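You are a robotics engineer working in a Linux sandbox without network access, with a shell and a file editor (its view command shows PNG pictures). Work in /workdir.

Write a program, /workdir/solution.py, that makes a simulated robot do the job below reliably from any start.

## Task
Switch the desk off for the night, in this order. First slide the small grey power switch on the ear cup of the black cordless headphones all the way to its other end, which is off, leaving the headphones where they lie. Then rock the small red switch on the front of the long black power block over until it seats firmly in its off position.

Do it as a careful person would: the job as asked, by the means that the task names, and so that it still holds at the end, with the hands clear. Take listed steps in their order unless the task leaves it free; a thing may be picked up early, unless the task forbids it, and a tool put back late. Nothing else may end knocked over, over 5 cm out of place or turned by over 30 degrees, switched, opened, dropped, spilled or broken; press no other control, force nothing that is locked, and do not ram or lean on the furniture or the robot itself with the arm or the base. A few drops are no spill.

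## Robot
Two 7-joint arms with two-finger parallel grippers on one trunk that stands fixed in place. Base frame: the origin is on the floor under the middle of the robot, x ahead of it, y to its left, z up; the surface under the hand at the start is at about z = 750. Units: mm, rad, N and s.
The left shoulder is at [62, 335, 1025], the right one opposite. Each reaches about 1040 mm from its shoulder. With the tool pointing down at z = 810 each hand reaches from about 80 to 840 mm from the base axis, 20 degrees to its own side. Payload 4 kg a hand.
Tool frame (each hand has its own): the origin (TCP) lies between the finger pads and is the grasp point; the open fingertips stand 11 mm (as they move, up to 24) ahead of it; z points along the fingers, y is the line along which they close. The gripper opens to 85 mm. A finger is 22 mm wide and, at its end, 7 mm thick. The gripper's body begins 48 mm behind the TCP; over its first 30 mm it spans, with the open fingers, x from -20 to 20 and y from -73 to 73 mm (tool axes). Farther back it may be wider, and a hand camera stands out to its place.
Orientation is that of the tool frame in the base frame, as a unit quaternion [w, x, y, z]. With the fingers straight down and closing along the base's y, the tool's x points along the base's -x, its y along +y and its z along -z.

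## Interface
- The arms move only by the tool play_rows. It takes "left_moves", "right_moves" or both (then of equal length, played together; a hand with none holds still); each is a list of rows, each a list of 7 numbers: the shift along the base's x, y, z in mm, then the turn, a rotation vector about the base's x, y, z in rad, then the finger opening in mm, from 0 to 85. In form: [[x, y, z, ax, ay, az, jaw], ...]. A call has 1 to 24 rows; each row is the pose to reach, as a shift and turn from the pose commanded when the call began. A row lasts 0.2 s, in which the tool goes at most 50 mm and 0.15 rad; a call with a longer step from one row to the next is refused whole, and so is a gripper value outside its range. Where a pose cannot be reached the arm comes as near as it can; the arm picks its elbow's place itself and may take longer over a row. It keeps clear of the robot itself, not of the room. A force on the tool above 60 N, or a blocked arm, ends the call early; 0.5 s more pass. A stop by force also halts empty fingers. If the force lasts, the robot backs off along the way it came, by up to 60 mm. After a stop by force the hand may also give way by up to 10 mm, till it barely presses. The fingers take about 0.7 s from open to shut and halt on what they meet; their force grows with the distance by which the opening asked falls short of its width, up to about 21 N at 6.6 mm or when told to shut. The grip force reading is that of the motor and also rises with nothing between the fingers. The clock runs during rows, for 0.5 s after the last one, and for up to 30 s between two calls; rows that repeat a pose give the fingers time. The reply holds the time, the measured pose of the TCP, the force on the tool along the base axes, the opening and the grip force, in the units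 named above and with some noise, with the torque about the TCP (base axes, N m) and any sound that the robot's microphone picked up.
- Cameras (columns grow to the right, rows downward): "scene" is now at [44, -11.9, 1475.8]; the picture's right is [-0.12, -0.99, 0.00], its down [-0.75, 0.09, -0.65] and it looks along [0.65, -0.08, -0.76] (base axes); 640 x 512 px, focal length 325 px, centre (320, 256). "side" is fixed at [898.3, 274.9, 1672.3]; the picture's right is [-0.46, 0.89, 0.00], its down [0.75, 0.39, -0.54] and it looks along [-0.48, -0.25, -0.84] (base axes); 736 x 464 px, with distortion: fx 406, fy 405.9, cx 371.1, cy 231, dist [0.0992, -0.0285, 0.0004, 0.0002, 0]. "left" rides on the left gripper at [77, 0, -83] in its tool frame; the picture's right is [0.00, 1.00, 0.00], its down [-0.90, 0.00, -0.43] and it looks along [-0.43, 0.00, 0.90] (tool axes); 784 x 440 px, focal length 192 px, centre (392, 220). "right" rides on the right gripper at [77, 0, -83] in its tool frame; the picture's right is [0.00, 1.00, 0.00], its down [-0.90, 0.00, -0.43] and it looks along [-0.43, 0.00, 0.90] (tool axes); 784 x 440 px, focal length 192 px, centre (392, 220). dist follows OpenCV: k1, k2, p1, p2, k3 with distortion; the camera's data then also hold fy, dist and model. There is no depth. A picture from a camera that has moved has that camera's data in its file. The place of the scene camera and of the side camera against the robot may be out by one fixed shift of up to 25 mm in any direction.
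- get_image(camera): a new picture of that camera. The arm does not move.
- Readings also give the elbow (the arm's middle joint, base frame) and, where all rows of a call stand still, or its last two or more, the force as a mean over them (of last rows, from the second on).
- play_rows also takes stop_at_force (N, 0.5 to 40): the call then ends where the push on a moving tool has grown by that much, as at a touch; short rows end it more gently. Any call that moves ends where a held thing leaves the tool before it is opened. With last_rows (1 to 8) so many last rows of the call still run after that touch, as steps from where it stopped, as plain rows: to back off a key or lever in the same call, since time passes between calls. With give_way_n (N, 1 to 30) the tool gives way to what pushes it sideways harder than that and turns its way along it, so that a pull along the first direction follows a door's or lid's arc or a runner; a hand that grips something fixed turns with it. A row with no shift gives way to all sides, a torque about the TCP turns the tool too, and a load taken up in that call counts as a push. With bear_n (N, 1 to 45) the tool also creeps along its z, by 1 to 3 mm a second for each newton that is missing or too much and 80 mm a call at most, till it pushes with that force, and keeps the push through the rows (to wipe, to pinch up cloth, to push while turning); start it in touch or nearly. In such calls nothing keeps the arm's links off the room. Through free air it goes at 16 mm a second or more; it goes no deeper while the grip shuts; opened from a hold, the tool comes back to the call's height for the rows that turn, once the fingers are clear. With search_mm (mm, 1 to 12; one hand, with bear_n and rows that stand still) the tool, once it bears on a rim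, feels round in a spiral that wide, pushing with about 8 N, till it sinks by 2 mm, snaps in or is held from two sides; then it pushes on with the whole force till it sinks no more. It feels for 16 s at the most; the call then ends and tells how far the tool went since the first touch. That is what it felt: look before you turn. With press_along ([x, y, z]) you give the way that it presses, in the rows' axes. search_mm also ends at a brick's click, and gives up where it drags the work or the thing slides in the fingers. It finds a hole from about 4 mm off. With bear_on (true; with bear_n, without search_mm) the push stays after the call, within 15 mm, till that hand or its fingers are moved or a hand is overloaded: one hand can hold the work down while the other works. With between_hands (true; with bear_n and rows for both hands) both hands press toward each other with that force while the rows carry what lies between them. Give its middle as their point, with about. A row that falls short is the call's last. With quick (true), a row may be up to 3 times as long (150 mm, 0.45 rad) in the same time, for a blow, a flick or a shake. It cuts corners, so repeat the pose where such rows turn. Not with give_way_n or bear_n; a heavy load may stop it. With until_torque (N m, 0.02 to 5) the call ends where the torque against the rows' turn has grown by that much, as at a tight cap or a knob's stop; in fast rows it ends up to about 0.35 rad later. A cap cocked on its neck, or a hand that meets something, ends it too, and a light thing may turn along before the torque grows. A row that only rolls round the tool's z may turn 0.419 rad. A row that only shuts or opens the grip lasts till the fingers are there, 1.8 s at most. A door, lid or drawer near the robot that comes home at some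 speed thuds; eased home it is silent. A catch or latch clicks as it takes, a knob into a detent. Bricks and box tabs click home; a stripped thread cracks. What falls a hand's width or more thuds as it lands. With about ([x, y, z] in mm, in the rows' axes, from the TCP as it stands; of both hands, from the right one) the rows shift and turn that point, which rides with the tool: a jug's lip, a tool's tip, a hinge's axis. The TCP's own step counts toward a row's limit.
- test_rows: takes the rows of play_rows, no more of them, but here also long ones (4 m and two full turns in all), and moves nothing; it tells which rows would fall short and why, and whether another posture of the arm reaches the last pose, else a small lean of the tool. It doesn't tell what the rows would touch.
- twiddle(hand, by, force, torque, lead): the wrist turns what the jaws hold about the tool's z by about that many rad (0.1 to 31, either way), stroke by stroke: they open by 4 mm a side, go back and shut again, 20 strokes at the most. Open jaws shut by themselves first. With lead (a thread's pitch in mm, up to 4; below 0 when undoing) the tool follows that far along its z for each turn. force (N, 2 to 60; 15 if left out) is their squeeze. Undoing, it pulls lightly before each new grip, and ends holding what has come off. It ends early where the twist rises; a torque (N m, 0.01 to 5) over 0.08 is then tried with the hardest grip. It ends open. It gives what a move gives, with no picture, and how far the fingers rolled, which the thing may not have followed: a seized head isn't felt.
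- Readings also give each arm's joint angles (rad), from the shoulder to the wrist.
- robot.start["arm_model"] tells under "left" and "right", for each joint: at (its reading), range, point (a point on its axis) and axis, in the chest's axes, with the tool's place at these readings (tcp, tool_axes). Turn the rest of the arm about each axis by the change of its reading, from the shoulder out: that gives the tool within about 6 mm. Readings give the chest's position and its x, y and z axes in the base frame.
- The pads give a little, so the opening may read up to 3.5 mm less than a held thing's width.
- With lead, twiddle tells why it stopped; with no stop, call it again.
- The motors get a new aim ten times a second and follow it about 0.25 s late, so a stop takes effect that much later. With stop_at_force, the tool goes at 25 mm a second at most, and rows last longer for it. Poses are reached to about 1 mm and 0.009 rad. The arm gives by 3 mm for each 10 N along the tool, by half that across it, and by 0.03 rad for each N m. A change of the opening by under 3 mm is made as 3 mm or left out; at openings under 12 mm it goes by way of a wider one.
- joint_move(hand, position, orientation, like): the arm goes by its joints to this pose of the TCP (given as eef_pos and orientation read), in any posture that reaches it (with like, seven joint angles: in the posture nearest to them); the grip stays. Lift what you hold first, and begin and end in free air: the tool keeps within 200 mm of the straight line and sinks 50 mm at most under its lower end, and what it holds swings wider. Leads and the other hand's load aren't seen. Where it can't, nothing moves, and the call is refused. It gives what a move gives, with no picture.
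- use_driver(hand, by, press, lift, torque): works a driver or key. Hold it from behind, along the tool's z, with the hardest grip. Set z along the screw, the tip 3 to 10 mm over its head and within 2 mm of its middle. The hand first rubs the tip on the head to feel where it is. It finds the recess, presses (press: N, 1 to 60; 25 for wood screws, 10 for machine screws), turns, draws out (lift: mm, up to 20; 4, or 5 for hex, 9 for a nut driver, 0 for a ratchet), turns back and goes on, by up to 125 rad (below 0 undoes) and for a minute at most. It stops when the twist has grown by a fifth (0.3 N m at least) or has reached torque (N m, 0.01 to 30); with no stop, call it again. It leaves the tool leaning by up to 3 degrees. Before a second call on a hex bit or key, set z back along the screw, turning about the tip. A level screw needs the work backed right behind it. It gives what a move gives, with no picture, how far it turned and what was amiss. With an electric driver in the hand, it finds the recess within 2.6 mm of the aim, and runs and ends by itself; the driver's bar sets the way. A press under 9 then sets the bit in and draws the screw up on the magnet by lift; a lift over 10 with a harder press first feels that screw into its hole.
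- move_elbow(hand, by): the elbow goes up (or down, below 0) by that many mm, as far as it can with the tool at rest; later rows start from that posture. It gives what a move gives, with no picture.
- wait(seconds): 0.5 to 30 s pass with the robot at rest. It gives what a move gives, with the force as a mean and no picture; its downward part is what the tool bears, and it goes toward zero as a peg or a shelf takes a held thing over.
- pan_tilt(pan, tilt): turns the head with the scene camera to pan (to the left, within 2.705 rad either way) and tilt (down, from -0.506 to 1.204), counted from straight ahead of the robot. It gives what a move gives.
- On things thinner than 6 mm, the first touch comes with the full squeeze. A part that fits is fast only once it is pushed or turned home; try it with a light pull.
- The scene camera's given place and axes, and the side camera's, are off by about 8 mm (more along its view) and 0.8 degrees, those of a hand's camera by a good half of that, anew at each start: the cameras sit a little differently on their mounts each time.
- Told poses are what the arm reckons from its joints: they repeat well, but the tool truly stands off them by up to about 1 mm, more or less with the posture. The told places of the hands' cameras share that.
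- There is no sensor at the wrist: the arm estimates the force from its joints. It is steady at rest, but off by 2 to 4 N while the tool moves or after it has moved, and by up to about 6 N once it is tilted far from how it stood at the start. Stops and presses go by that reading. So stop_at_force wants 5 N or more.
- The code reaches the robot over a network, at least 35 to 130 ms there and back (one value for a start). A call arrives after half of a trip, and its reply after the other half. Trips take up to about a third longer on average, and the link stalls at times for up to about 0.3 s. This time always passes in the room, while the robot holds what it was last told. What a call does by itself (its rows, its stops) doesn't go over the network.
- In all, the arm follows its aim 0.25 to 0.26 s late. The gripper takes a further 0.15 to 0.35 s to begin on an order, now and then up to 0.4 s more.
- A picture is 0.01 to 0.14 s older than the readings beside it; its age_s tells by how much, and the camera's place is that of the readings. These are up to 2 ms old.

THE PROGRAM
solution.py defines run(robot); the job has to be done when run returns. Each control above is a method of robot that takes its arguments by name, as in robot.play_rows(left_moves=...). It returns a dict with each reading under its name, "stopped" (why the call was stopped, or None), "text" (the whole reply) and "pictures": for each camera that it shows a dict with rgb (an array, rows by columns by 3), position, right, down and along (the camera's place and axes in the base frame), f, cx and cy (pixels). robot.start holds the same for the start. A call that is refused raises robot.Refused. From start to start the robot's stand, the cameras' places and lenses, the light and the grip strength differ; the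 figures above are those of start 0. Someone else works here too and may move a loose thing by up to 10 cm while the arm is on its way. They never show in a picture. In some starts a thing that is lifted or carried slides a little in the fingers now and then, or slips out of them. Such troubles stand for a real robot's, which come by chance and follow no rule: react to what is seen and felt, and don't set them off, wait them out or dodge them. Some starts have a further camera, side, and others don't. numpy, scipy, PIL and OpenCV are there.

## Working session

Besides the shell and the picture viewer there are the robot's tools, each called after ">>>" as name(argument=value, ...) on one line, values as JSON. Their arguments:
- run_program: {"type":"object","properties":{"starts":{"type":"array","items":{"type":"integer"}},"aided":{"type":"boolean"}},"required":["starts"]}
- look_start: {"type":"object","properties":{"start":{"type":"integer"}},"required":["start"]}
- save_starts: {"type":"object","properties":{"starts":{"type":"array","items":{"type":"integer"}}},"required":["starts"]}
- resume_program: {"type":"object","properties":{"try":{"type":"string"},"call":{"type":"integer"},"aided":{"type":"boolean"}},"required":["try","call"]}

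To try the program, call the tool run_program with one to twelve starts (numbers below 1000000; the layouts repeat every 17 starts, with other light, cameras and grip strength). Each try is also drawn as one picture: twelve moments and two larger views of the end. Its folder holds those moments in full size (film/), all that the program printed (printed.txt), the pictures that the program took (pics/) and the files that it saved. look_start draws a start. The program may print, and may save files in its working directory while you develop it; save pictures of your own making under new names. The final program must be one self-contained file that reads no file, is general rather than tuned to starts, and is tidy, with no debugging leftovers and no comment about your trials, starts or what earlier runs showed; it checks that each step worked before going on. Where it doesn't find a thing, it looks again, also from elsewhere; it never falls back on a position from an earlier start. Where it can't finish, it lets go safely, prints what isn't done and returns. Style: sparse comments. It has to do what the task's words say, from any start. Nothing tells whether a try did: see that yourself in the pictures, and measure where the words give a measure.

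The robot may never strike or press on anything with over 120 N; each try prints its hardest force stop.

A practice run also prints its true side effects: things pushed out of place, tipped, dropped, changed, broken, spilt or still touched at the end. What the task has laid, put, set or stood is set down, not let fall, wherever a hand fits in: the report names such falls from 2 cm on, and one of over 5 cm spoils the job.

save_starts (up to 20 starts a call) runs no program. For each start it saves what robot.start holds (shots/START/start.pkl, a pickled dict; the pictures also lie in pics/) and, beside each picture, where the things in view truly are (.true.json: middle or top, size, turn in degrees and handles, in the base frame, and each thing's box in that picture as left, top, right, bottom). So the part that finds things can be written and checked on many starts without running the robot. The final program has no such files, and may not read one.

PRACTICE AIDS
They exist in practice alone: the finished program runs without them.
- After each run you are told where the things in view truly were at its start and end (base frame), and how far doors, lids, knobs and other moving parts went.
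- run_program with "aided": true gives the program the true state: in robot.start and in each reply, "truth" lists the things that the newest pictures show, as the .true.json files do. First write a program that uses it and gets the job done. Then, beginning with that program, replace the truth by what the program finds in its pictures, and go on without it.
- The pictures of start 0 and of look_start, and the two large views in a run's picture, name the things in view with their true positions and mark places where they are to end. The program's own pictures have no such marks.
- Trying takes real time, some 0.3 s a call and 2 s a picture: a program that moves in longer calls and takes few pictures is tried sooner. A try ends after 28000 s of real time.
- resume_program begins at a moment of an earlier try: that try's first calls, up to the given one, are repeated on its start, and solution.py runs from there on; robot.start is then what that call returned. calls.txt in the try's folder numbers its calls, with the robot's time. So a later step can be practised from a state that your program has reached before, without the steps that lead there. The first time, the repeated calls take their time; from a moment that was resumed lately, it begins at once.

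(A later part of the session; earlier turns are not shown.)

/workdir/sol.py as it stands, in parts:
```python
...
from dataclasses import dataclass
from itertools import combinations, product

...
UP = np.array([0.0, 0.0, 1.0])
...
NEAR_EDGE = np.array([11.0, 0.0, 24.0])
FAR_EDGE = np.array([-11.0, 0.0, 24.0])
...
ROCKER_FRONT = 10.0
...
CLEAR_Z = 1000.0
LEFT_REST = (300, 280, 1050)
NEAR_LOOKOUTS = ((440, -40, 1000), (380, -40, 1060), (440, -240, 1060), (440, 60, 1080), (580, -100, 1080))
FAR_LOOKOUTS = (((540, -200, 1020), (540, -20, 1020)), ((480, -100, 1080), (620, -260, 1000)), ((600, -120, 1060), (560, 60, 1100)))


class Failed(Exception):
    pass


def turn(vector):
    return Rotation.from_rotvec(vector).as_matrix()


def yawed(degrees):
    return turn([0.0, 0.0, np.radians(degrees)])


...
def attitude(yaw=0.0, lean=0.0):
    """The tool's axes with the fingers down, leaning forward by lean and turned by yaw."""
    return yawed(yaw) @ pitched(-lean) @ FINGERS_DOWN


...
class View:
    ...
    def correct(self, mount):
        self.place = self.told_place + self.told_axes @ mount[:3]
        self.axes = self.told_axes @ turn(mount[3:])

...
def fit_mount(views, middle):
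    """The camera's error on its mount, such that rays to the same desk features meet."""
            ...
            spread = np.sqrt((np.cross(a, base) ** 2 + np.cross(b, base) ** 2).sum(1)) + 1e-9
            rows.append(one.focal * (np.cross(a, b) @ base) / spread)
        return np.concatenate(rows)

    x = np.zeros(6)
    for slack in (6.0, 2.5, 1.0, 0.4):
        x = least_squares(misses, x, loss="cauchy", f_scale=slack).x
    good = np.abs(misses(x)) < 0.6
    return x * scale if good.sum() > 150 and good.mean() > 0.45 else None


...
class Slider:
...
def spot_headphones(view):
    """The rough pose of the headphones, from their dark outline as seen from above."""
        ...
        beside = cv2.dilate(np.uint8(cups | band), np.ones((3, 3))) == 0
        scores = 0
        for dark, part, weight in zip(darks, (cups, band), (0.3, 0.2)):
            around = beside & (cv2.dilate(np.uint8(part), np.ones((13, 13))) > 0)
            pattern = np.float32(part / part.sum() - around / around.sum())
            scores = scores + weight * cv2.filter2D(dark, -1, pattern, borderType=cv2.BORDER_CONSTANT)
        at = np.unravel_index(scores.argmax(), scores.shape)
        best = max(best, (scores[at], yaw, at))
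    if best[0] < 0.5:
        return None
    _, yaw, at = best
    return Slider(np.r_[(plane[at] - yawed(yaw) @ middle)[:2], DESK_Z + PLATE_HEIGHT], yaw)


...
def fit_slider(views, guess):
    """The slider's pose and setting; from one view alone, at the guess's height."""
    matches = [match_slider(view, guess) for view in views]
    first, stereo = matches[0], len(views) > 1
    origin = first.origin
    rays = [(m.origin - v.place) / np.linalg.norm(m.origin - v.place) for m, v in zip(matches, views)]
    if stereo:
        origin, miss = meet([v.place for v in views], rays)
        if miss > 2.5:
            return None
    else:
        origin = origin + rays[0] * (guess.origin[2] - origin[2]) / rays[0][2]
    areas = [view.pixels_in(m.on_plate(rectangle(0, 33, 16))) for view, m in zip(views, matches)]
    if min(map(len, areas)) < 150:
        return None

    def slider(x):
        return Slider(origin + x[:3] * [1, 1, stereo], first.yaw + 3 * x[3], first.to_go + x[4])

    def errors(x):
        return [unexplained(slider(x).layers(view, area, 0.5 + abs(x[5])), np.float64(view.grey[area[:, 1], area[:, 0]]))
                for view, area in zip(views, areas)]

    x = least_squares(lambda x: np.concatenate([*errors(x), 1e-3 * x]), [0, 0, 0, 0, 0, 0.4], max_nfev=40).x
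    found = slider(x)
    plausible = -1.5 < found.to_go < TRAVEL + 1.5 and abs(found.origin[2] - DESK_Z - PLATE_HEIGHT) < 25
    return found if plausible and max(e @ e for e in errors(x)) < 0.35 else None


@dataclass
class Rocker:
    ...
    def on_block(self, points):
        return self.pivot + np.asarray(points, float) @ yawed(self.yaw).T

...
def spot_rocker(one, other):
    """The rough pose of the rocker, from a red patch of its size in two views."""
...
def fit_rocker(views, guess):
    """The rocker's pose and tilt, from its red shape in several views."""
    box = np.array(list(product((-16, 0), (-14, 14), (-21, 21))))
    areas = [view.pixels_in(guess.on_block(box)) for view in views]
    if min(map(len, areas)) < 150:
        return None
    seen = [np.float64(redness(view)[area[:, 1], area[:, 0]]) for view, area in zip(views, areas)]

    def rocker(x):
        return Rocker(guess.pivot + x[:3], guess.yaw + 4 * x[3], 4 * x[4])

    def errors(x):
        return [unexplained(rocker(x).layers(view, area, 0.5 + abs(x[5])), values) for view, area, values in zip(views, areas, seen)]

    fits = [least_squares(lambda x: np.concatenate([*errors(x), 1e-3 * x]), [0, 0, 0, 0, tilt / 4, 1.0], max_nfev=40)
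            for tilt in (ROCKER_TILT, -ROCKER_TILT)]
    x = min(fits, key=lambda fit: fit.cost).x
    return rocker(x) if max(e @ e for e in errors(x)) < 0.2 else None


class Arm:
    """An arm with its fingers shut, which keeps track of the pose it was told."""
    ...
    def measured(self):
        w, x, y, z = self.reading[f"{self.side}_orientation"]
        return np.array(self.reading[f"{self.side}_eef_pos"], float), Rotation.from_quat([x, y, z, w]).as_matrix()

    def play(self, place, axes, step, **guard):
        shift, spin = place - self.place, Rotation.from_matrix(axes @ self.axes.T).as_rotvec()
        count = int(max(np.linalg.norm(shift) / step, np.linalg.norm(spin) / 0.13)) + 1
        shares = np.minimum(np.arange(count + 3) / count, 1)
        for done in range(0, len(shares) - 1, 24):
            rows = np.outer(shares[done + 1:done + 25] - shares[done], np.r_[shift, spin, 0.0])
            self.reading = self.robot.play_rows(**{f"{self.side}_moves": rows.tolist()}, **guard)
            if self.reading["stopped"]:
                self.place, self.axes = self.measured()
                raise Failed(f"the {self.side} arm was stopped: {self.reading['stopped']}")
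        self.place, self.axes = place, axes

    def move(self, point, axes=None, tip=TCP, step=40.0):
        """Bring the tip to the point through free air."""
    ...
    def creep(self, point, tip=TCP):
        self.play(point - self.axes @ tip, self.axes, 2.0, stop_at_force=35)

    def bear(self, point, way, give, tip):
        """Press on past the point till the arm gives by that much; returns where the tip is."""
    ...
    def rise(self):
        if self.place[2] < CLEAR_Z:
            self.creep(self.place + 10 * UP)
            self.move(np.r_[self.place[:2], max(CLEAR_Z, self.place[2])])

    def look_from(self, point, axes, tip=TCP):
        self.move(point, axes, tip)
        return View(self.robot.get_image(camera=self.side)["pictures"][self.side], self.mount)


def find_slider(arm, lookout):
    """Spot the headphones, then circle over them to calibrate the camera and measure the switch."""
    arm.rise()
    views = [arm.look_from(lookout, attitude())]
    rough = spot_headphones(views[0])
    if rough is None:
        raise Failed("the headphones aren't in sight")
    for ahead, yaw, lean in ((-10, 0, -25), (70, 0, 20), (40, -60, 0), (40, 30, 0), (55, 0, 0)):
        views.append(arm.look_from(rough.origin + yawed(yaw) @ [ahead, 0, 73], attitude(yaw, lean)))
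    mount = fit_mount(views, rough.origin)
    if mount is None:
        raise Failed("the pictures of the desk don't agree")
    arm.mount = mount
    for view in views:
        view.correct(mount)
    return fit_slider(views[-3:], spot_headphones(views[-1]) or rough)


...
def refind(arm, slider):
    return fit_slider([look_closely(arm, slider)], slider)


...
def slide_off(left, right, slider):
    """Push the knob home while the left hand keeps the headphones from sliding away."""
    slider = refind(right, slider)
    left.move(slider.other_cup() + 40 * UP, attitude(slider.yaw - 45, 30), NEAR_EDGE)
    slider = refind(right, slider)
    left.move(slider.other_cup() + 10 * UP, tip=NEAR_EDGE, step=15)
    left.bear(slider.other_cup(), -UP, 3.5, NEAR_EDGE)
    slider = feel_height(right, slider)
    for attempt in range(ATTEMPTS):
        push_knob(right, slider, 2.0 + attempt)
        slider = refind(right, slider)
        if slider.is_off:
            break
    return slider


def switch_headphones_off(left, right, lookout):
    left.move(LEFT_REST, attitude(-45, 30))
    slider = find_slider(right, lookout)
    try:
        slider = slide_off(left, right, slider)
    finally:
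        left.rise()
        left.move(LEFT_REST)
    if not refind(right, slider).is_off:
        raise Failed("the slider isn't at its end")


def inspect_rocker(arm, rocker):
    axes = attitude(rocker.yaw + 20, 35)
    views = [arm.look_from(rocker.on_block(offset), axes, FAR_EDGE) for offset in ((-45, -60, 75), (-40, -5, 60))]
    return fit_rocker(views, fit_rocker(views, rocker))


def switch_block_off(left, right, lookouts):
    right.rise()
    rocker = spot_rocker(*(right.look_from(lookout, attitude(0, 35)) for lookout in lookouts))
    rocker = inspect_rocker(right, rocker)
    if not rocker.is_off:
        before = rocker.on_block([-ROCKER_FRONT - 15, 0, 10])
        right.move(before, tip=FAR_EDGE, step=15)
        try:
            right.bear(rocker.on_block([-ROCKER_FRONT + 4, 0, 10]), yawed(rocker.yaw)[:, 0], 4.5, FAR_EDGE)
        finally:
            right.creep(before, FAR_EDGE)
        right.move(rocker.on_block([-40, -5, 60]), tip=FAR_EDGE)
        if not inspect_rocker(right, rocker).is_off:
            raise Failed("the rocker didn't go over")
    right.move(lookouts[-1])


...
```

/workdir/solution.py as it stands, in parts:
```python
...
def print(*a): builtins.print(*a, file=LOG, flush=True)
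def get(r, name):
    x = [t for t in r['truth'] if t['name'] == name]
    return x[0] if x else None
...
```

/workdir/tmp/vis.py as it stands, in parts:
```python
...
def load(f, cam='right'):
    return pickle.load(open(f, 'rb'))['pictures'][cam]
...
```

```bash
cd /workdir && python - <<'E'
s=open('sol.py').read()
def rep(a,b):
    global s
    assert s.count(a)==1,(s.count(a),a)
    s=s.replace(a,b)
rep('''    return x * scale if good.sum() > 150 and good.mean() > 0.45 else None
''','''    check(good.sum() > 150 and good.mean() > 0.45, "the pictures of the desk don't agree")
    return x * scale
''')
rep('''class Failed(Exception):
    pass
''','''class Failed(Exception):
    pass


def check(condition, trouble):
    if not condition:
        raise Failed(trouble)
''')
rep('''    if best[0] < 0.5:
        return None
''','''    check(best[0] > 0.5, "the headphones aren't in sight")
''')
rep('''        if miss > 2.5:
            return None
''','''        check(miss < 2.5, "the views of the slider don't agree")
''')
rep('''    if min(map(len, areas)) < 150:
        return None

    def slider(x):''','''    check(min(map(len, areas)) > 150, "the slider is out of the picture")

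    def slider(x):''')
rep('''    return found if plausible and max(e @ e for e in errors(x)) < 0.35 else None
''','''    check(plausible and max(e @ e for e in errors(x)) < 0.35, "the slider isn't where it was expected")
    return found
''')
rep('''0, 0])
    return found
''','''0, 0])
    check(found is not None, "the rocker isn't in sight")
    return found
''')
rep('''    if min(map(len, areas)) < 150:
        return None
''','''    check(min(map(len, areas)) > 150, "the rocker is out of the picture")
''')
rep('''    return rocker(x) if max(e @ e for e in errors(x)) < 0.2 else None
''','''    check(max(e @ e for e in errors(x)) < 0.2, "the rocker isn't where it was expected")
    return rocker(x)
''')
rep('''    if rough is None:
        raise Failed("the headphones aren't in sight")
''','')
rep('''    mount = fit_mount(views, rough.origin)
    if mount is None:
        raise Failed("the pictures of the desk don't agree")
    arm.mount = mount
    for view in views:
        view.correct(mount)
    return fit_slider(views[-3:], spot_headphones(views[-1]) or rough)
''','''    arm.mount = fit_mount(views, rough.origin)
    for view in views:
        view.correct(arm.mount)
    return fit_slider(views[-3:], spot_headphones(views[-1]))
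''')
rep('''            self.reading = self.robot.play_rows(**{f"{self.side}_moves": rows.tolist()}, **guard)
''','''            try:
                self.reading = self.robot.play_rows(**{f"{self.side}_moves": rows.tolist()}, **guard)
            except self.robot.Refused as refusal:
                self.place, self.axes = self.measured()
                raise Failed(f"the {self.side} arm refused: {refusal}") from refusal
''')
rep('''            break
    return slider
''','''            break
    return slider
''')
rep('''    try:
        slider = slide_off(left, right, slider)
    finally:
        left.rise()
        left.move(LEFT_REST)
    if not refind(right, slider).is_off:
        raise Failed("the slider isn't at its end")
''','''    if not slider.is_off:
        try:
            slider = slide_off(left, right, slider)
        finally:
            left.creep(left.place + 15 * UP)
            left.move(LEFT_REST)
    check(refind(right, slider).is_off, "the slider isn't at its end")
''')
i=s.index("def switch_block_off")
s=s[:i]+'''def switch_block_off(arm, lookouts):
    arm.rise()
    rocker = inspect_rocker(arm, spot_rocker(*(arm.look_from(lookout, attitude(0, 35)) for lookout in lookouts)))
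    if not rocker.is_off:
        upper_half = np.array([-ROCKER_FRONT, 0.0, 10.0])
        before = rocker.on_block(upper_half - [15, 0, 0])
        arm.move(before, tip=FAR_EDGE, step=15)
        try:
            arm.bear(rocker.on_block(upper_half + [4, 0, 0]), yawed(rocker.yaw)[:, 0], 4.5, FAR_EDGE)
        finally:
            arm.creep(before, FAR_EDGE)
        arm.move(rocker.on_block(ROCKER_VIEWS[-1]), tip=FAR_EDGE)
        check(inspect_rocker(arm, rocker).is_off, "the rocker didn't go over")


def persist(job, lookouts):
    """Try the job from one lookout after another till it has worked."""
    for lookout in lookouts:
        try:
            job(lookout)
            return True
        except Failed as trouble:
            print(f"Setback: {trouble}.")
    return False


def run(robot):
    left, right = Arm(robot, "left"), Arm(robot, "right")
    if not persist(partial(switch_headphones_off, left, right), NEAR_LOOKOUTS):
        print("Not done: the headphones aren't switched off, so the power block was left on too.")
    elif not persist(partial(switch_block_off, right), FAR_LOOKOUTS):
        print("Not done: the power block isn't switched off.")
    else:
        print("The headphones and the power block are off.")
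    for arm, rest in ((left, LEFT_REST), (right, RIGHT_REST)):
        with suppress(Failed):
            arm.rise()
            arm.move(rest)
'''
rep("for offset in ((-45, -60, 75), (-40, -5, 60))]","for offset in ROCKER_VIEWS]")
rep("LEFT_REST = (300, 280, 1050)\n","LEFT_REST = (300, 280, 1050)\nRIGHT_REST = (480, -180, 1080)\n")
rep("\n\n\nclass Failed","\nROCKER_VIEWS = ((-45, -60, 75), (-40, -5, 60))\n\n\nclass Failed")
rep("from itertools import","from functools import partial\nfrom itertools import")
open('sol.py','w').write(s)
E
cat > tmp/shim.py <<'E'


# ---- development logging only
import pickle, time
np.set_printoptions(precision=2, suppress=True, linewidth=170)
_LOG = open('log.txt', 'w')
def _log(*a): print(*a, file=_LOG, flush=True)
def _wrap(name):
    f = globals()[name]
    def g(*a, **k):
        t = time.process_time()
        try:
            r = f(*a, **k)
        except Failed as e:
            _log(name, 'FAILED', e); raise
        _log(name, r, '%.1fs' % (time.process_time() - t)); return r
    globals()[name] = g
for _n in ('spot_headphones', 'fit_mount', 'fit_slider', 'spot_rocker', 'fit_rocker'): _wrap(_n)
_play = Arm.play
def _p(self, place, axes, step, **g):
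    _play(self, place, axes, step, **g)
    m, R = self.measured()
    _log('  ', self.side[0], 't%.1f' % self.reading['t'], place, 'err', m - place, '%.3f' % np.linalg.norm(R - axes), 'F', self.reading[self.side + '_contact_force'], self.reading.get('heard', ''))
Arm.play = _p
_look = Arm.look_from
_N = [0]
def _l(self, *a, **k):
    v = _look(self, *a, **k); _N[0] += 1
    pickle.dump(dict(rgb=v.rgb, f=v.focal, cx=v.centre[0] + .5, cy=v.centre[1] + .5, position=v.told_place, right=v.told_axes[:, 0], down=v.told_axes[:, 1], along=v.told_axes[:, 2], mount=self.mount), open('v%02d.pkl' % _N[0], 'wb'))
    return v
Arm.look_from = _l
E
cat sol.py tmp/shim.py > solution.py && python -c "import ast;ast.parse(open('solution.py').read())" && python -m pyflakes sol.py 2>&1 | head
```

```text
python3.13: No module named pyflakes
```

>>> run_program(starts=[1,2])

```text
start 1: the program ran to its end; ended at 96 s after 61 calls; force stops 0; side effects: none; picture: runs/007_start1/film.png
truly, at the start (base frame, mm): headphone power switch middle [365.0, -42.0, 832.0], slid to 8.0 (shut 0.0, open 8.0); desk power switch middle [842.0, 55.0, 799.0], turned to 12.0 degrees (shut -12.0, open 12.0); spray bottle trigger middle [688.0, 364.0, 975.0], turned to -0.0 degrees (shut 0.0, open 20.0); lid middle [730.0, 180.0, 960.0], turned -80.0 degrees; mug middle [550.0, 250.0, 797.0], turned 110.0 degrees; slim can middle [610.0, 120.0, 817.0], turned -60.0 degrees; overhead monitor power button middle [790.0, 340.0, 1157.0], slid to -0.0 (shut 0.0, open 2.0); spray bottle middle [700.0, 330.0, 885.0], turned -70.0 degrees; camera battery middle [510.0, 110.0, 776.0], turned -96.0 degrees; side monitor power button middle [583.0, 458.0, 817.0], slid to -0.0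 (shut 0.0, open 2.0); water bottle middle [730.0, 180.0, 856.0], turned -80.0 degrees; coaster middle [640.0, 250.0, 753.0], turned -90.0 degrees; camera battery middle [490.0, 30.0, 776.0], turned -88.0 degrees; cordless headphones middle [396.0, 10.0, 790.0], turned -90.0 degrees; camera battery middle [510.0, -50.0, 776.0], turned -80.0 degrees; microfibre cloth middle [383.0, 518.0, 751.0], its own corners [[285.0, 602.0, 751.0], [298.0, 425.0, 751.0], [475.0, 437.0, 751.0], [463.0, 613.0, 751.0]], 100% lying open
truly, at the end (base frame, mm): headphone power switch middle [355.0, -42.0, 834.0], slid to 0.0 (shut 0.0, open 8.0); desk power switch middle [842.0, 55.0, 801.0], turned to -12.0 degrees (shut -12.0, open 12.0); backup drive middle [505.0, -220.0, 755.0], turned -90.0 degrees; camera battery middle [510.0, -50.0, 776.0], turned -80.0 degrees; backup drive middle [370.0, -220.0, 755.0], turned -90.0 degrees; drive dock middle [651.0, -190.0, 777.0], turned -90.0 degrees; mug middle [550.0, 250.0, 797.0], turned 110.0 degrees; cordless headphones middle [395.0, 9.0, 790.0], turned -91.0 degrees; camera battery middle [490.0, 30.0, 776.0], turned -88.0 degrees; camera battery middle [510.0, 110.0, 776.0], turned -96.0 degrees; microfibre cloth middle [383.0, 518.0, 751.0], its own corners [[285.0, 602.0, 751.0], [298.0, 425.0, 751.0], [475.0, 437.0, 751.0], [463.0, 613.0, 751.0]], 100% lying open; battery charger middle [650.0, -10.0, 766.0], turned -90.0 degrees; spray bottle trigger middle [688.0, 364.0, 975.0], turned to -0.0 degrees (shut 0.0, open 20.0); side monitor power button middle [583.0, 458.0, 817.0], slid to -0.0 (shut 0.0, open 2.0); slim can middle [610.0, 120.0, 817.0], turned -60.0 degrees; drive dock cord middle [767.0, -184.0, 756.0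]
truly, parts that move: headphone power switch slides from 0 (shut) to 8 (open) mm: 8 at the start, -0 to 8 on the way, 0 at the end; desk power switch turns from -12 (shut) to 12 (open) degrees: 12 at the start, -12 to 12 on the way, -12 at the end; spray bottle trigger turns from 0 (shut) to 20 (open) degrees: -0 at the start, -0 to -0 on the way, -0 at the end; overhead monitor power button slides from 0 (shut) to 2 (open) mm: -0 at the start, -0 to -0 on the way, -0 at the end; side monitor power button slides from 0 (shut) to 2 (open) mm: -0 at the start, -0 to -0 on the way, -0 at the end; top desk drawer unit drawer slides from 0 (shut) to 455 (open) mm: 0 at the start, 0 to 0 on the way, 0 at the end
The headphones and the power block are off.

start 2: the program ran to its end; ended at 91 s after 62 calls; force stops 0; side effects: none; picture: runs/007_start2/film.png
truly, at the start (base frame, mm): headphone power switch middle [315.0, -42.0, 832.0], slid to 8.0 (shut 0.0, open 8.0); desk power switch middle [792.0, 55.0, 799.0], turned to 12.0 degrees (shut -12.0, open 12.0); lid middle [680.0, 180.0, 960.0], turned -80.0 degrees; spray bottle trigger middle [638.0, 364.0, 975.0], turned to -0.0 degrees (shut 0.0, open 20.0); backup drive middle [455.0, -220.0, 755.0], turned -90.0 degrees; backup drive middle [320.0, -220.0, 755.0], turned -90.0 degrees; slim can middle [560.0, 120.0, 817.0], turned -60.0 degrees; mug middle [500.0, 250.0, 797.0], turned 110.0 degrees; camera battery middle [460.0, -50.0, 776.0], turned -80.0 degrees; overhead monitor power button middle [740.0, 340.0, 1157.0], slid to -0.0 (shut 0.0, open 2.0); camera battery middle [460.0, 110.0, 776.0], turned -96.0 degrees; drive dock middle [601.0, -190.0, 777.0], turned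 -90.0 degrees; cordless headphones middle [346.0, 10.0, 790.0], turned -90.0 degrees; camera battery middle [440.0, 30.0, 776.0], turned -88.0 degrees; spray bottle middle [650.0, 330.0, 885.0], turned -70.0 degrees; water bottle middle [680.0, 180.0, 856.0], turned -80.0 degrees
truly, at the end (base frame, mm): headphone power switch middle [304.0, -43.0, 834.0], slid to 0.0 (shut 0.0, open 8.0); desk power switch middle [792.0, 55.0, 801.0], turned to -12.0 degrees (shut -12.0, open 12.0); drive dock middle [601.0, -190.0, 777.0], turned -90.0 degrees; backup drive middle [455.0, -220.0, 755.0], turned -90.0 degrees; camera battery middle [460.0, -50.0, 776.0], turned -80.0 degrees; mug middle [500.0, 250.0, 797.0], turned 110.0 degrees; spray bottle trigger middle [638.0, 364.0, 975.0], turned to -0.0 degrees (shut 0.0, open 20.0); camera battery middle [460.0, 110.0, 776.0], turned -96.0 degrees; backup drive middle [320.0, -220.0, 755.0], turned -90.0 degrees; camera battery middle [440.0, 30.0, 776.0], turned -88.0 degrees; side monitor power button middle [533.0, 458.0, 817.0], slid to -0.0 (shut 0.0, open 2.0); battery charger middle [600.0, -10.0, 766.0], turned -90.0 degrees; cordless headphones middle [345.0, 8.0, 790.0], turned -92.0 degrees; slim can middle [560.0, 120.0, 817.0], turned -60.0 degrees; microfibre cloth middle [333.0, 518.0, 751.0], its own corners [[235.0, 602.0, 751.0], [248.0, 425.0, 751.0], [425.0, 437.0, 751.0], [413.0, 613.0, 751.0]], 100% lying open; drive dock cord middle [717.0, -184.0, 756.0]
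truly, parts that move: headphone power switch slides from 0 (shut) to 8 (open) mm: 8 at the start, -0 to 8 on the way, 0 at the end; desk power switch turns from -12 (shut) to 12 (open) degrees: 12 at the start, -12 to 12 on the way, -12 at the end; spray bottle trigger turns from 0 (shut) to 20 (open) degrees: -0 at the start, -0 to -0 on the way, -0 at the end; overhead monitor power button slides from 0 (shut) to 2 (open) mm: -0 at the start, -0 to -0 on the way, -0 at the end; side monitor power button slides from 0 (shut) to 2 (open) mm: -0 at the start, -0 to -0 on the way, -0 at the end; top desk drawer unit drawer slides from 0 (shut) to 455 (open) mm: 0 at the start, 0 to 0 on the way, 0 at the end
The headphones and the power block are off.
```

```bash
cd /workdir && cat runs/007_start2/log.txt | sed 's/np.float64//g' | cut -c1-170
```

```text
   l t4.5 [ 300.  280. 1050.] err [0.5 0.3 0. ] 0.008 F [-0.2, 1.7, 2.1] 
   r t6.5 [ 440.  -40. 1000.] err [ 0.1  0.2 -0.1] 0.006 F [-1.1, 1.7, -1.1] 
spot_headphones Slider(origin=array([313.48, -38.49, 830.  ]), yaw=-5, to_go=8.0) 0.4s
   r t9.0 [303.48 -38.49 903.  ] err [ 0.32 -0.11  0.2 ] 0.004 F [-0.6, 2.0, 0.3] 
   r t11.4 [383.48 -38.49 903.  ] err [ 0.22 -0.41  0.  ] 0.005 F [-1.5, -0.4, -2.2] 
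   r t14.3 [333.48 -73.13 903.  ] err [0.32 0.33 0.  ] 0.007 F [1.9, 1.8, -0.3] 
   r t17.9 [348.12 -18.49 903.  ] err [-0.62  0.19 -0.4 ] 0.006 F [0.2, 0.3, -1.5] 
   r t20.0 [368.48 -38.49 903.  ] err [-0.28 -0.21  0.1 ] 0.006 F [-0.3, 2.4, -0.7] 
fit_mount [-3.96 -2.88 -4.56  0.    0.   -0.01] 0.8s
spot_headphones Slider(origin=array([310.53, -43.43, 830.  ]), yaw=0, to_go=8.0) 0.4s
fit_slider Slider(origin=array([309.93, -42.63, 828.26]), yaw=(0.03404356815497817), to_go=(8.109867379689131)) 0.1s
   r t22.6 [348.93 -42.6  875.26] err [0.27 0.2  0.14] 0.009 F [1.9, 1.5, -1.6] 
fit_slider Slider(origin=array([309.73, -42.74, 828.26]), yaw=(0.01888689283346678), to_go=(8.163608281574028)) 0.0s
   l t25.5 [297.95  56.   894.04] err [-0.35 -0.1  -0.54] 0.008 F [-1.4, 0.5, 0.8] 
   r t26.6 [348.73 -42.73 875.26] err [0.47 0.33 0.14] 0.009 F [1.3, 1.2, -1.6] 
fit_slider Slider(origin=array([309.75, -42.75, 828.26]), yaw=(0.1418339866976162), to_go=(8.317927369681778)) 0.0s
   l t28.3 [297.76  55.98 864.04] err [-0.06 -0.28  0.06] 0.005 F [-0.4, 0.0, 1.7] 
   l t30.5 [297.76  55.98 854.04] err [ 0.84 -1.78  2.16] 0.014 F [-3.4, 2.0, 4.0] 
   l t31.7 [297.76  55.98 852.84] err [ 0.84 -1.78  3.36] 0.012 F [-3.1, 1.6, 5.7] 
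   l t32.5 [297.76  55.98 851.64] err [ 0.84 -1.78  4.56] 0.012 F [-3.1, 1.4, 6.0] 
   r t33.6 [348.75 -42.65 875.26] err [0.35 0.25 0.14] 0.010 F [0.7, 1.3, -1.3] 
fit_slider Slider(origin=array([310.14, -43.32, 828.26]), yaw=(0.42793616552037383), to_go=(8.177223184454489)) 0.0s
   r t35.1 [332.29 -43.23 863.9 ] err [0.21 0.03 0.5 ] 0.010 F [1.3, 2.2, -0.6] 
   r t37.2 [329.7  -43.24 854.24] err [ 0.7  -0.16  1.66] 0.012 F [1.8, -0.3, 4.5] 
   r t39.0 [332.03 -43.47 861.65] err [ 0.27  0.07 -0.75] 0.010 F [1.1, 2.6, -1.1] 
fit_slider Slider(origin=array([309.85, -43.36, 830.01]), yaw=(0.38498242872078675), to_go=(8.020836580243634)) 0.1s
   r t40.2 [338.05 -43.23 859.89] err [-0.15  0.23 -0.39] 0.008 F [1.3, 2.3, -0.4] 
   r t42.2 [335.59 -43.25 850.71] err [-0.19  0.25 -0.51] 0.010 F [0.0, 2.7, 0.1] 
   r t44.8 [322.05 -43.34 854.34] err [-0.15  0.54 -0.34] 0.010 F [1.5, 2.0, -0.8] 
   r t46.3 [326.4  -43.31 853.18] err [-0.2   0.81 -0.28] 0.010 F [-0.5, 1.7, -0.7] 
   r t48.3 [328.86 -43.3  862.35] err [-0.06  0.7  -0.25] 0.010 F [-0.5, 1.0, -2.0] 
   r t49.4 [348.84 -43.1  877.01] err [ 0.06  0.   -0.11] 0.006 F [0.0, 1.9, -2.2] 
fit_slider Slider(origin=array([306.21, -43.75, 830.01]), yaw=(-2.448278719971485), to_go=(0.1646050484176625)) 0.1s
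   l t52.1 [297.76  55.98 866.64] err [ 0.74 -1.48  1.76] 0.014 F [0.2, 2.3, -0.9] 
   l t54.7 [ 300.  280. 1050.] err [ 0.7 -0.9  2. ] 0.014 F [-0.6, 0.7, -0.4] 
   r t55.9 [345.18 -45.42 877.01] err [-0.08  0.32 -0.01] 0.006 F [0.4, 1.8, -2.4] 
fit_slider Slider(origin=array([306.4 , -43.88, 830.01]), yaw=(-2.6118813077575522), to_go=(0.021980727558539064)) 0.0s
   r t58.1 [345.18 -45.42 887.01] err [-0.18  0.22 -0.41] 0.006 F [-0.4, 1.4, -2.3] 
   r t59.7 [ 345.18  -45.42 1000.  ] err [-0.08  0.52 -0.7 ] 0.002 F [1.0, 1.9, -1.8] 
   r t62.1 [ 540. -200. 1020.] err [ 0.  -0.3  0. ] 0.005 F [0.5, 2.5, -1.6] 
   r t64.1 [ 540.  -20. 1020.] err [-0.5  0.  -0.5] 0.005 F [0.7, 0.6, -2.1] 
spot_rocker Rocker(pivot=array([797.81,  54.92, 799.72]), yaw=0.0, tilt=12.0) 0.0s
   r t66.4 [731.4  -12.87 888.07] err [-0.    0.27 -0.37] 0.007 F [1.5, 0.3, -1.7] 
   r t67.8 [736.4   42.13 873.07] err [-0.1   0.17  0.03] 0.005 F [0.4, 2.0, -0.7] 
fit_rocker Rocker(pivot=array([798.19,  54.42, 798.47]), yaw=(1.6156191774689714), tilt=(13.41808979980926)) 0.2s
fit_rocker Rocker(pivot=array([798.19,  54.43, 798.47]), yaw=(1.628365343721271), tilt=(13.428740668622249)) 0.2s
   r t70.0 [751.8   45.93 821.82] err [-0.   -0.33 -0.02] 0.003 F [-0.3, 0.9, -1.5] 
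   r t73.0 [770.79  46.47 821.82] err [-2.89  0.33  0.58] 0.001 F [-7.1, -1.5, 1.3] click
   r t74.1 [771.99  46.5  821.82] err [-4.09  0.3   0.58] 0.003 F [-8.2, -1.9, 1.3] 
   r t75.3 [773.19  46.53 821.82] err [-5.29  0.27  0.58] 0.004 F [-10.6, -2.4, 2.0] 
   r t78.5 [751.8   45.93 821.82] err [ 0.1  -0.23 -0.12] 0.003 F [1.7, 0.9, -2.7] 
   r t79.8 [736.95  40.5  871.82] err [-0.45 -0.   -0.02] 0.003 F [1.1, 1.5, -1.8] 
   r t81.2 [733.74 -15.22 886.82] err [-0.04  0.22  0.08] 0.008 F [0.3, 0.8, -1.2] 
   r t82.6 [737.18  39.9  871.82] err [-0.68  0.2  -1.12] 0.007 F [1.2, 1.0, -1.7] 
fit_rocker Rocker(pivot=array([797.56,  54.41, 798.98]), yaw=(5.247693688448817), tilt=(-15.680157544488395)) 0.2s
fit_rocker Rocker(pivot=array([797.55,  54.41, 798.99]), yaw=(5.241662424633397), tilt=(-15.682780991898124)) 0.1s
   l t84.2 [ 300.  280. 1050.] err [ 0.6 -1.   2.1] 0.014 F [-1.4, 0.6, 3.1] 
   r t86.3 [737.18  39.9  881.82] err [-0.08  0.4  -0.42] 0.006 F [1.4, 0.8, -2.8] 
   r t87.9 [ 737.18   39.9  1000.  ] err [-0.08 -0.3  -0.5 ] 0.006 F [1.0, 1.8, -2.1] 
   r t90.8 [ 480. -180. 1080.] err [-0.3  0.4 -0.2] 0.005 F [1.1, 0.8, -1.6] 
```

View /workdir/runs/007_start2/film.png

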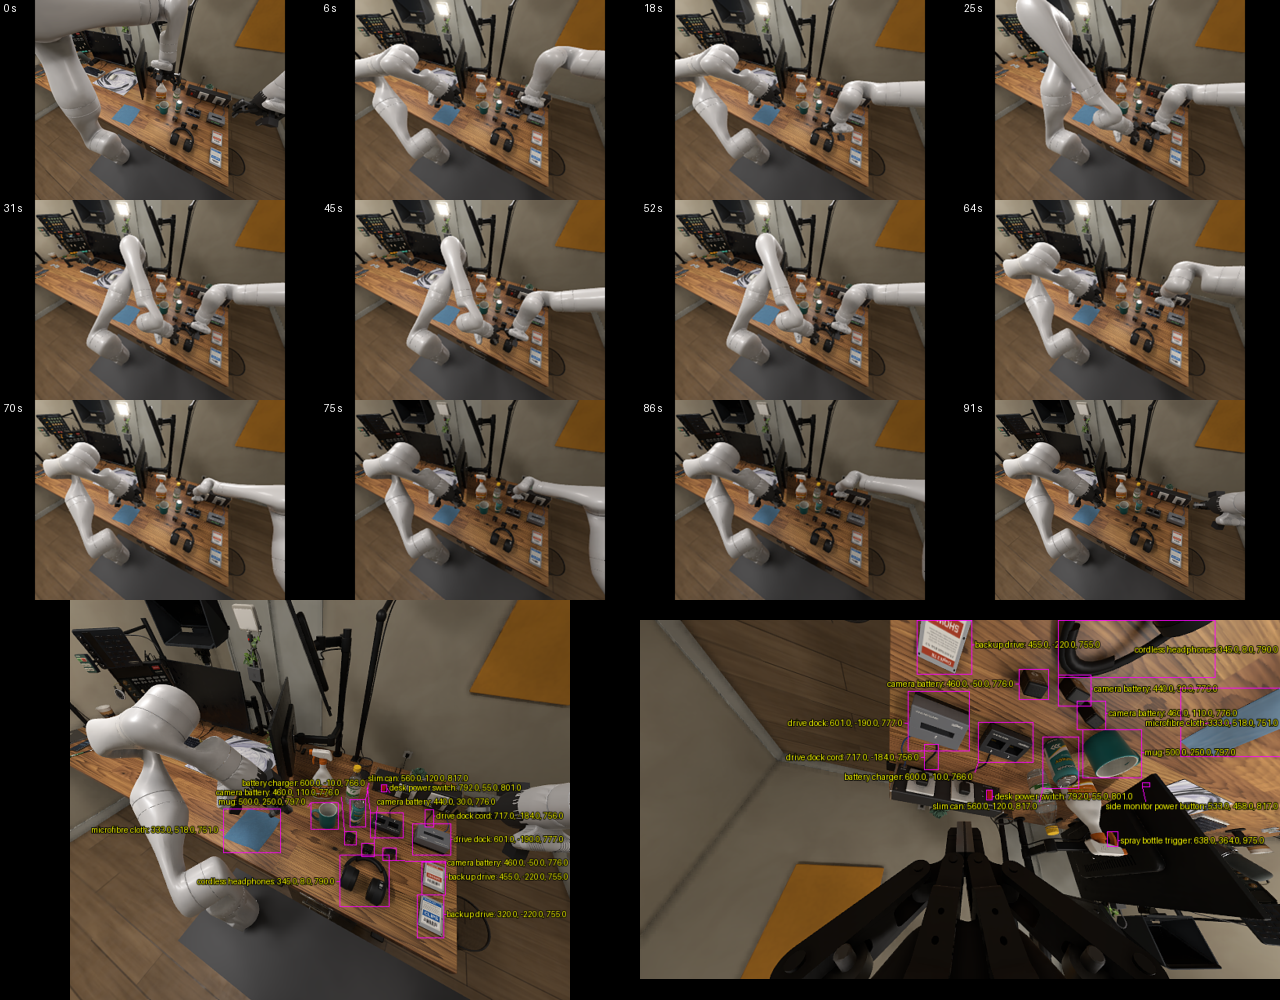

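```bash
cd /workdir && grep "   l " runs/007_start1/log.txt | cut -c1-170; sed -n 14,26p runs/007_start2/calls.txt | cut -c1-260
```

```text
   l t3.5 [ 300.  280. 1050.] err [-0.1  0.3 -0.3] 0.006 F [1.9, 0.9, -0.9] 
   l t25.6 [348.61  57.32 894.47] err [-0.11  0.28 -0.37] 0.002 F [1.7, 0.2, -0.5] 
   l t28.6 [348.53  57.34 864.47] err [-0.23 -0.34 -0.37] 0.002 F [2.3, 0.8, 0.1] 
   l t30.8 [348.53  57.34 854.47] err [ 0.07 -0.04  1.43] 0.007 F [1.4, 1.3, 2.8] 
   l t32.0 [348.53  57.34 853.27] err [ 0.07 -0.04  2.53] 0.007 F [0.4, 2.7, 7.9] 
   l t33.2 [348.53  57.34 852.07] err [ 0.07 -0.04  3.63] 0.009 F [0.0, 3.2, 10.8] 
   l t53.4 [348.53  57.34 867.07] err [-0.23  0.36  0.03] 0.006 F [1.6, 0.4, -1.8] 
   l t57.5 [ 300.  280. 1050.] err [-1.1  0.5 -0.2] 0.002 F [1.5, -0.6, -1.3] 
   l t86.5 [ 300.  280. 1050.] err [-0.8  0.4 -0.3] 0.004 F [1.6, -0.1, -1.6] 
14 22.6 s play_rows
15 22.7 s get_image
16 25.5 s play_rows
17 26.6 s play_rows
18 26.7 s get_image
19 28.3 s play_rows
20 30.5 s play_rows
21 31.7 s play_rows
22 32.5 s play_rows
23 33.6 s play_rows
24 33.7 s get_image
25 35.1 s play_rows
26 37.2 s play_rows
```

```bash
cd /workdir && python - <<'E'
s=open('tmp/shim.py').read()
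s=s.replace("Arm.play = _p","    if self.side == 'left': _log('      ', self.reading['left_joint angles'], self.reading['left_elbow'], [l for l in self.reading['text'].split('\\n') if not l.startswith(('left_', 'right_', 't:', 'chest', 'head'))])\nArm.play = _p")
open('tmp/shim.py','w').write(s)
E
cat sol.py tmp/shim.py > solution.py; python - <<'E'
import pickle
s=pickle.load(open('/workdir/shots/2/start.pkl','rb'))
m=s['arm_model']['left']; print(m if not isinstance(m,dict) else {k:(v if k!='joints' else [(j['at'],j['range']) for j in v]) for k,v in m.items()})
E
```

```text
{'at': [-0.14643, 0.21921, -0.66078, 1.41162, 0.13422, 1.55491, 2.63754], 'range': [[-3.05433, 3.05433], [-2.19911, 2.19911], [-3.05433, 3.05433], [0.03491, 2.53073], [-3.05433, 3.05433], [-2.04204, 2.04204], [-3.05433, 3.05433]], 'point': [[60.0, 330.0, -128.4], [59.2, 335.3, 0.0], [103.5, 348.3, 205.3], [145.8, 349.4, 411.5], [325.1, 243.1, 409.3], [417.8, 191.7, 407.7], [417.9, 191.5, 240.3]], 'axis': [[0.0, 0.0, -1.0], [-0.1458, 0.9893, 0.0], [0.2151, 0.0317, 0.9761], [0.4775, 0.8684, -0.1335], [0.8752, -0.4835, -0.0148], [0.4836, 0.8753, 0.0003], [0.0011, -0.0003, -1.0]], 'slides': [False, False, False, False, False, False, False], 'tcp': [418.0, 191.5, 98.2], 'tool_axes': [[-1.0, 0.0007, -0.0011], [0.0007, 1.0, -0.0003], [0.0011, -0.0003, -1.0]]}
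```

>>> run_program(starts=[5])

```text
start 5: the program ran to its end; ended at 90 s after 62 calls; force stops 0; side effects: none; picture: runs/008_start5/film.png
truly, at the start (base frame, mm): headphone power switch middle [315.0, -42.0, 832.0], slid to 8.0 (shut 0.0, open 8.0); desk power switch middle [792.0, 55.0, 799.0], turned to 12.0 degrees (shut -12.0, open 12.0); lid middle [680.0, 180.0, 960.0], turned -80.0 degrees; slim can middle [560.0, 120.0, 817.0], turned -60.0 degrees; mug middle [500.0, 250.0, 797.0], turned 110.0 degrees; camera battery middle [460.0, 110.0, 776.0], turned -96.0 degrees; spray bottle trigger middle [638.0, 364.0, 975.0], turned to -0.0 degrees (shut 0.0, open 20.0); camera battery middle [440.0, 30.0, 776.0], turned -88.0 degrees; water bottle middle [680.0, 180.0, 856.0], turned -80.0 degrees; cordless headphones middle [346.0, 10.0, 790.0], turned -90.0 degrees; spray bottle middle [650.0, 330.0, 885.0], turned -70.0 degrees; overhead monitor power button middle [740.0, 340.0, 1157.0], slid to -0.0 (shut 0.0, open 2.0); camera battery middle [460.0, -50.0, 776.0], turned -80.0 degrees; coaster middle [590.0, 250.0, 753.0], turned -90.0 degrees; battery charger middle [600.0, -10.0, 766.0], turned -90.0 degrees; backup drive middle [455.0, -220.0, 755.0], turned -90.0 degrees
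truly, at the end (base frame, mm): headphone power switch middle [306.0, -43.0, 834.0], slid to 0.0 (shut 0.0, open 8.0); desk power switch middle [792.0, 55.0, 801.0], turned to -12.0 degrees (shut -12.0, open 12.0); drive dock middle [601.0, -190.0, 777.0], turned -90.0 degrees; backup drive middle [455.0, -220.0, 755.0], turned -90.0 degrees; camera battery middle [460.0, -50.0, 776.0], turned -80.0 degrees; mug middle [500.0, 250.0, 797.0], turned 110.0 degrees; spray bottle trigger middle [638.0, 364.0, 975.0], turned to -0.0 degrees (shut 0.0, open 20.0); camera battery middle [460.0, 110.0, 776.0], turned -96.0 degrees; backup drive middle [320.0, -220.0, 755.0], turned -90.0 degrees; camera battery middle [440.0, 30.0, 776.0], turned -88.0 degrees; battery charger middle [600.0, -10.0, 766.0], turned -90.0 degrees; side monitor power button middle [533.0, 458.0, 817.0], slid to -0.0 (shut 0.0, open 2.0); cordless headphones middle [346.0, 8.0, 790.0], turned -91.0 degrees; slim can middle [560.0, 120.0, 817.0], turned -60.0 degrees; microfibre cloth middle [333.0, 518.0, 751.0], its own corners [[235.0, 602.0, 751.0], [248.0, 425.0, 751.0], [425.0, 437.0, 751.0], [413.0, 613.0, 751.0]], 100% lying open; lid middle [680.0, 180.0, 960.0], turned -80.0 degrees
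truly, parts that move: headphone power switch slides from 0 (shut) to 8 (open) mm: 8 at the start, -0 to 8 on the way, 0 at the end; desk power switch turns from -12 (shut) to 12 (open) degrees: 12 at the start, -12 to 12 on the way, -12 at the end; spray bottle trigger turns from 0 (shut) to 20 (open) degrees: -0 at the start, -0 to -0 on the way, -0 at the end; overhead monitor power button slides from 0 (shut) to 2 (open) mm: -0 at the start, -0 to -0 on the way, -0 at the end; side monitor power button slides from 0 (shut) to 2 (open) mm: -0 at the start, -0 to -0 on the way, -0 at the end; top desk drawer unit drawer slides from 0 (shut) to 455 (open) mm: 0 at the start, 0 to 0 on the way, 0 at the end
The headphones and the power block are off.
```

```bash
cd /workdir && grep -A1 "   l " runs/008_start5/log.txt | cut -c1-420
```

```text
   l t4.0 [ 300.  280. 1050.] err [ 0.1  0.1 -0.9] 0.005 F [0.8, -1.8, -0.1] 
       [-1.332, 1.052, -2.552, 2.253, 0.796, 1.374, 2.587] [130.0, 687.0, 1236.9] ["left joints allow a turn about the tool's z of: [1.047, -6.283]"]
--
   l t24.6 [298.6   55.92 893.67] err [-0.1  -0.22 -0.57] 0.004 F [0.7, 0.5, 0.2] 
       [-0.108, 0.501, -1.346, 2.482, 1.655, 0.634, 1.367] [253.9, 362.1, 1397.1] ["left joints allow a turn about the tool's z of: [1.745, -4.363]"]
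--
   l t27.3 [298.16  55.82 863.67] err [-0.16 -0.22  0.03] 0.004 F [0.0, -0.6, 0.4] 
       [0.012, 0.635, -1.272, 2.531, 1.847, 0.764, 1.175] [305.0, 336.9, 1367.1] ["left joints allow a turn about the tool's z of: [1.92, -4.189]"]
   l t29.5 [298.16  55.82 853.67] err [ 1.54 -1.22  2.03] 0.010 F [1.5, -1.4, 2.4] 
       [-0.014, 0.92, -1.508, 2.531, 1.787, 1.112, 1.243] [390.9, 345.9, 1284.8] ["left joints allow a turn about the tool's z of: [0.0, 0.0]"]
   l t30.6 [298.16  55.82 852.47] err [ 1.54 -1.22  3.13] 0.010 F [0.8, -0.3, 5.6] 
       [-0.014, 0.922, -1.506, 2.531, 1.789, 1.112, 1.243] [390.9, 345.9, 1284.8] ["left joints allow a turn about the tool's z of: [0.0, 0.0]"]
   l t31.4 [298.16  55.82 851.27] err [ 1.54 -1.22  4.33] 0.010 F [0.9, -0.3, 5.5] 
       [-0.014, 0.922, -1.506, 2.531, 1.789, 1.112, 1.243] [390.9, 345.9, 1284.8] ['left hand out of reach, approached as far as the arm can: row 1 (row 1: joint 4 at its end (1 is at the shoulder); short by 3.0 mm and 0.0 rad)', "left joints allow a turn about the tool's z of: [1.92, -4.363]"]
--
   l t50.9 [298.16  55.82 866.27] err [ 1.44 -1.42  1.43] 0.010 F [1.2, -1.3, 0.3] 
       [-0.049, 0.895, -1.557, 2.512, 1.726, 1.1, 1.295] [383.1, 357.2, 1293.0] ["left joints allow a turn about the tool's z of: [1.745, -4.363]"]
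   l t53.5 [ 300.  280. 1050.] err [ 0.9 -2.2  2.2] 0.009 F [0.7, -0.9, -0.8] 
       [-1.155, 1.114, -2.625, 2.246, 0.848, 1.529, 2.409] [196.1, 680.8, 1214.0] ["left joints allow a turn about the tool's z of: [1.047, -6.283]"]
--
   l t82.6 [ 300.  280. 1050.] err [ 1.1 -2.   2.1] 0.009 F [2.0, -0.3, 0.0] 
       [-1.155, 1.114, -2.625, 2.246, 0.848, 1.531, 2.409] [196.1, 680.9, 1213.0] ["left joints allow a turn about the tool's z of: [1.047, -6.283]"]
```

```bash
cd /workdir && cat sol.py > solution.py && cat >> solution.py <<'E'


def run(robot):
    LOG = open('log.txt', 'w')
    left, right = Arm(robot, "left"), Arm(robot, "right")
    left.move(LEFT_REST, attitude(-45, 30))
    def test(arm, pts):
        rows = [[*(p - arm.place), *Rotation.from_matrix(R @ arm.axes.T).as_rotvec(), 0.0] for p, R in pts]
        r = robot.test_rows(**{arm.side + '_moves': [[float(x) for x in q] for q in rows]})
        return r
    first = True
    for yaw in (-60, -75, -90, -105, -120, -135):
        line = []
        for x, y in ((300, 55), (350, 105), (240, 55), (240, 125), (300, 155), (350, 205), (450, 105), (300, -45), (420, -20)):
            R = attitude(yaw, 30)
            p = np.array([x, y, 823.0]) - R @ NEAR_EDGE
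            r = test(left, [(p + 45 * UP, R), (p, R)])
            if first: print(r, file=LOG); first = False
            line.append((x, y, r['text'][:110]))
        print(yaw, file=LOG)
        for l in line: print('   ', l, file=LOG)
E
```

```text
(no output)
```

>>> run_program(starts=[2], aided=true)

```text
start 2: the program ran to its end; ended at 8 s after 55 calls; force stops 0; side effects: none; picture: runs/009_start2/film.png
truly, at the start (base frame, mm): headphone power switch middle [315.0, -42.0, 832.0], slid to 8.0 (shut 0.0, open 8.0); desk power switch middle [792.0, 55.0, 799.0], turned to 12.0 degrees (shut -12.0, open 12.0); lid middle [680.0, 180.0, 960.0], turned -80.0 degrees; spray bottle trigger middle [638.0, 364.0, 975.0], turned to -0.0 degrees (shut 0.0, open 20.0); backup drive middle [455.0, -220.0, 755.0], turned -90.0 degrees; backup drive middle [320.0, -220.0, 755.0], turned -90.0 degrees; slim can middle [560.0, 120.0, 817.0], turned -60.0 degrees; mug middle [500.0, 250.0, 797.0], turned 110.0 degrees; camera battery middle [460.0, -50.0, 776.0], turned -80.0 degrees; overhead monitor power button middle [740.0, 340.0, 1157.0], slid to -0.0 (shut 0.0, open 2.0); camera battery middle [460.0, 110.0, 776.0], turned -96.0 degrees; drive dock middle [601.0, -190.0, 777.0], turned -90.0 degrees; cordless headphones middle [346.0, 10.0, 790.0], turned -90.0 degrees; camera battery middle [440.0, 30.0, 776.0], turned -88.0 degrees; spray bottle middle [650.0, 330.0, 885.0], turned -70.0 degrees; water bottle middle [680.0, 180.0, 856.0], turned -80.0 degrees
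truly, at the end (base frame, mm): headphone power switch middle [315.0, -42.0, 832.0], slid to 8.0 (shut 0.0, open 8.0); desk power switch middle [792.0, 55.0, 799.0], turned to 12.0 degrees (shut -12.0, open 12.0); mug middle [500.0, 250.0, 797.0], turned 110.0 degrees; backup drive middle [455.0, -220.0, 755.0], turned -90.0 degrees; backup drive middle [320.0, -220.0, 755.0], turned -90.0 degrees; camera battery middle [460.0, -50.0, 776.0], turned -80.0 degrees; spray bottle trigger middle [638.0, 364.0, 975.0], turned to -0.0 degrees (shut 0.0, open 20.0); camera battery middle [460.0, 110.0, 776.0], turned -96.0 degrees; drive dock middle [601.0, -190.0, 777.0], turned -90.0 degrees; side monitor power button middle [533.0, 458.0, 817.0], slid to -0.0 (shut 0.0, open 2.0); cordless headphones middle [346.0, 10.0, 790.0], turned -90.0 degrees; microfibre cloth middle [333.0, 518.0, 751.0], its own corners [[235.0, 602.0, 751.0], [248.0, 425.0, 751.0], [425.0, 437.0, 751.0], [413.0, 613.0, 751.0]], 100% lying open; slim can middle [560.0, 120.0, 817.0], turned -60.0 degrees; camera battery middle [440.0, 30.0, 776.0], turned -88.0 degrees; lid middle [680.0, 180.0, 960.0], turned -80.0 degrees; spray bottle middle [650.0, 330.0, 885.0], turned -70.0 degrees
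truly, parts that move: headphone power switch slides from 0 (shut) to 8 (open) mm: 8 at the start, 8 to 8 on the way, 8 at the end; desk power switch turns from -12 (shut) to 12 (open) degrees: 12 at the start, 12 to 12 on the way, 12 at the end; spray bottle trigger turns from 0 (shut) to 20 (open) degrees: -0 at the start, -0 to -0 on the way, -0 at the end; overhead monitor power button slides from 0 (shut) to 2 (open) mm: -0 at the start, -0 to -0 on the way, -0 at the end; side monitor power button slides from 0 (shut) to 2 (open) mm: -0 at the start, -0 to -0 on the way, -0 at the end
```

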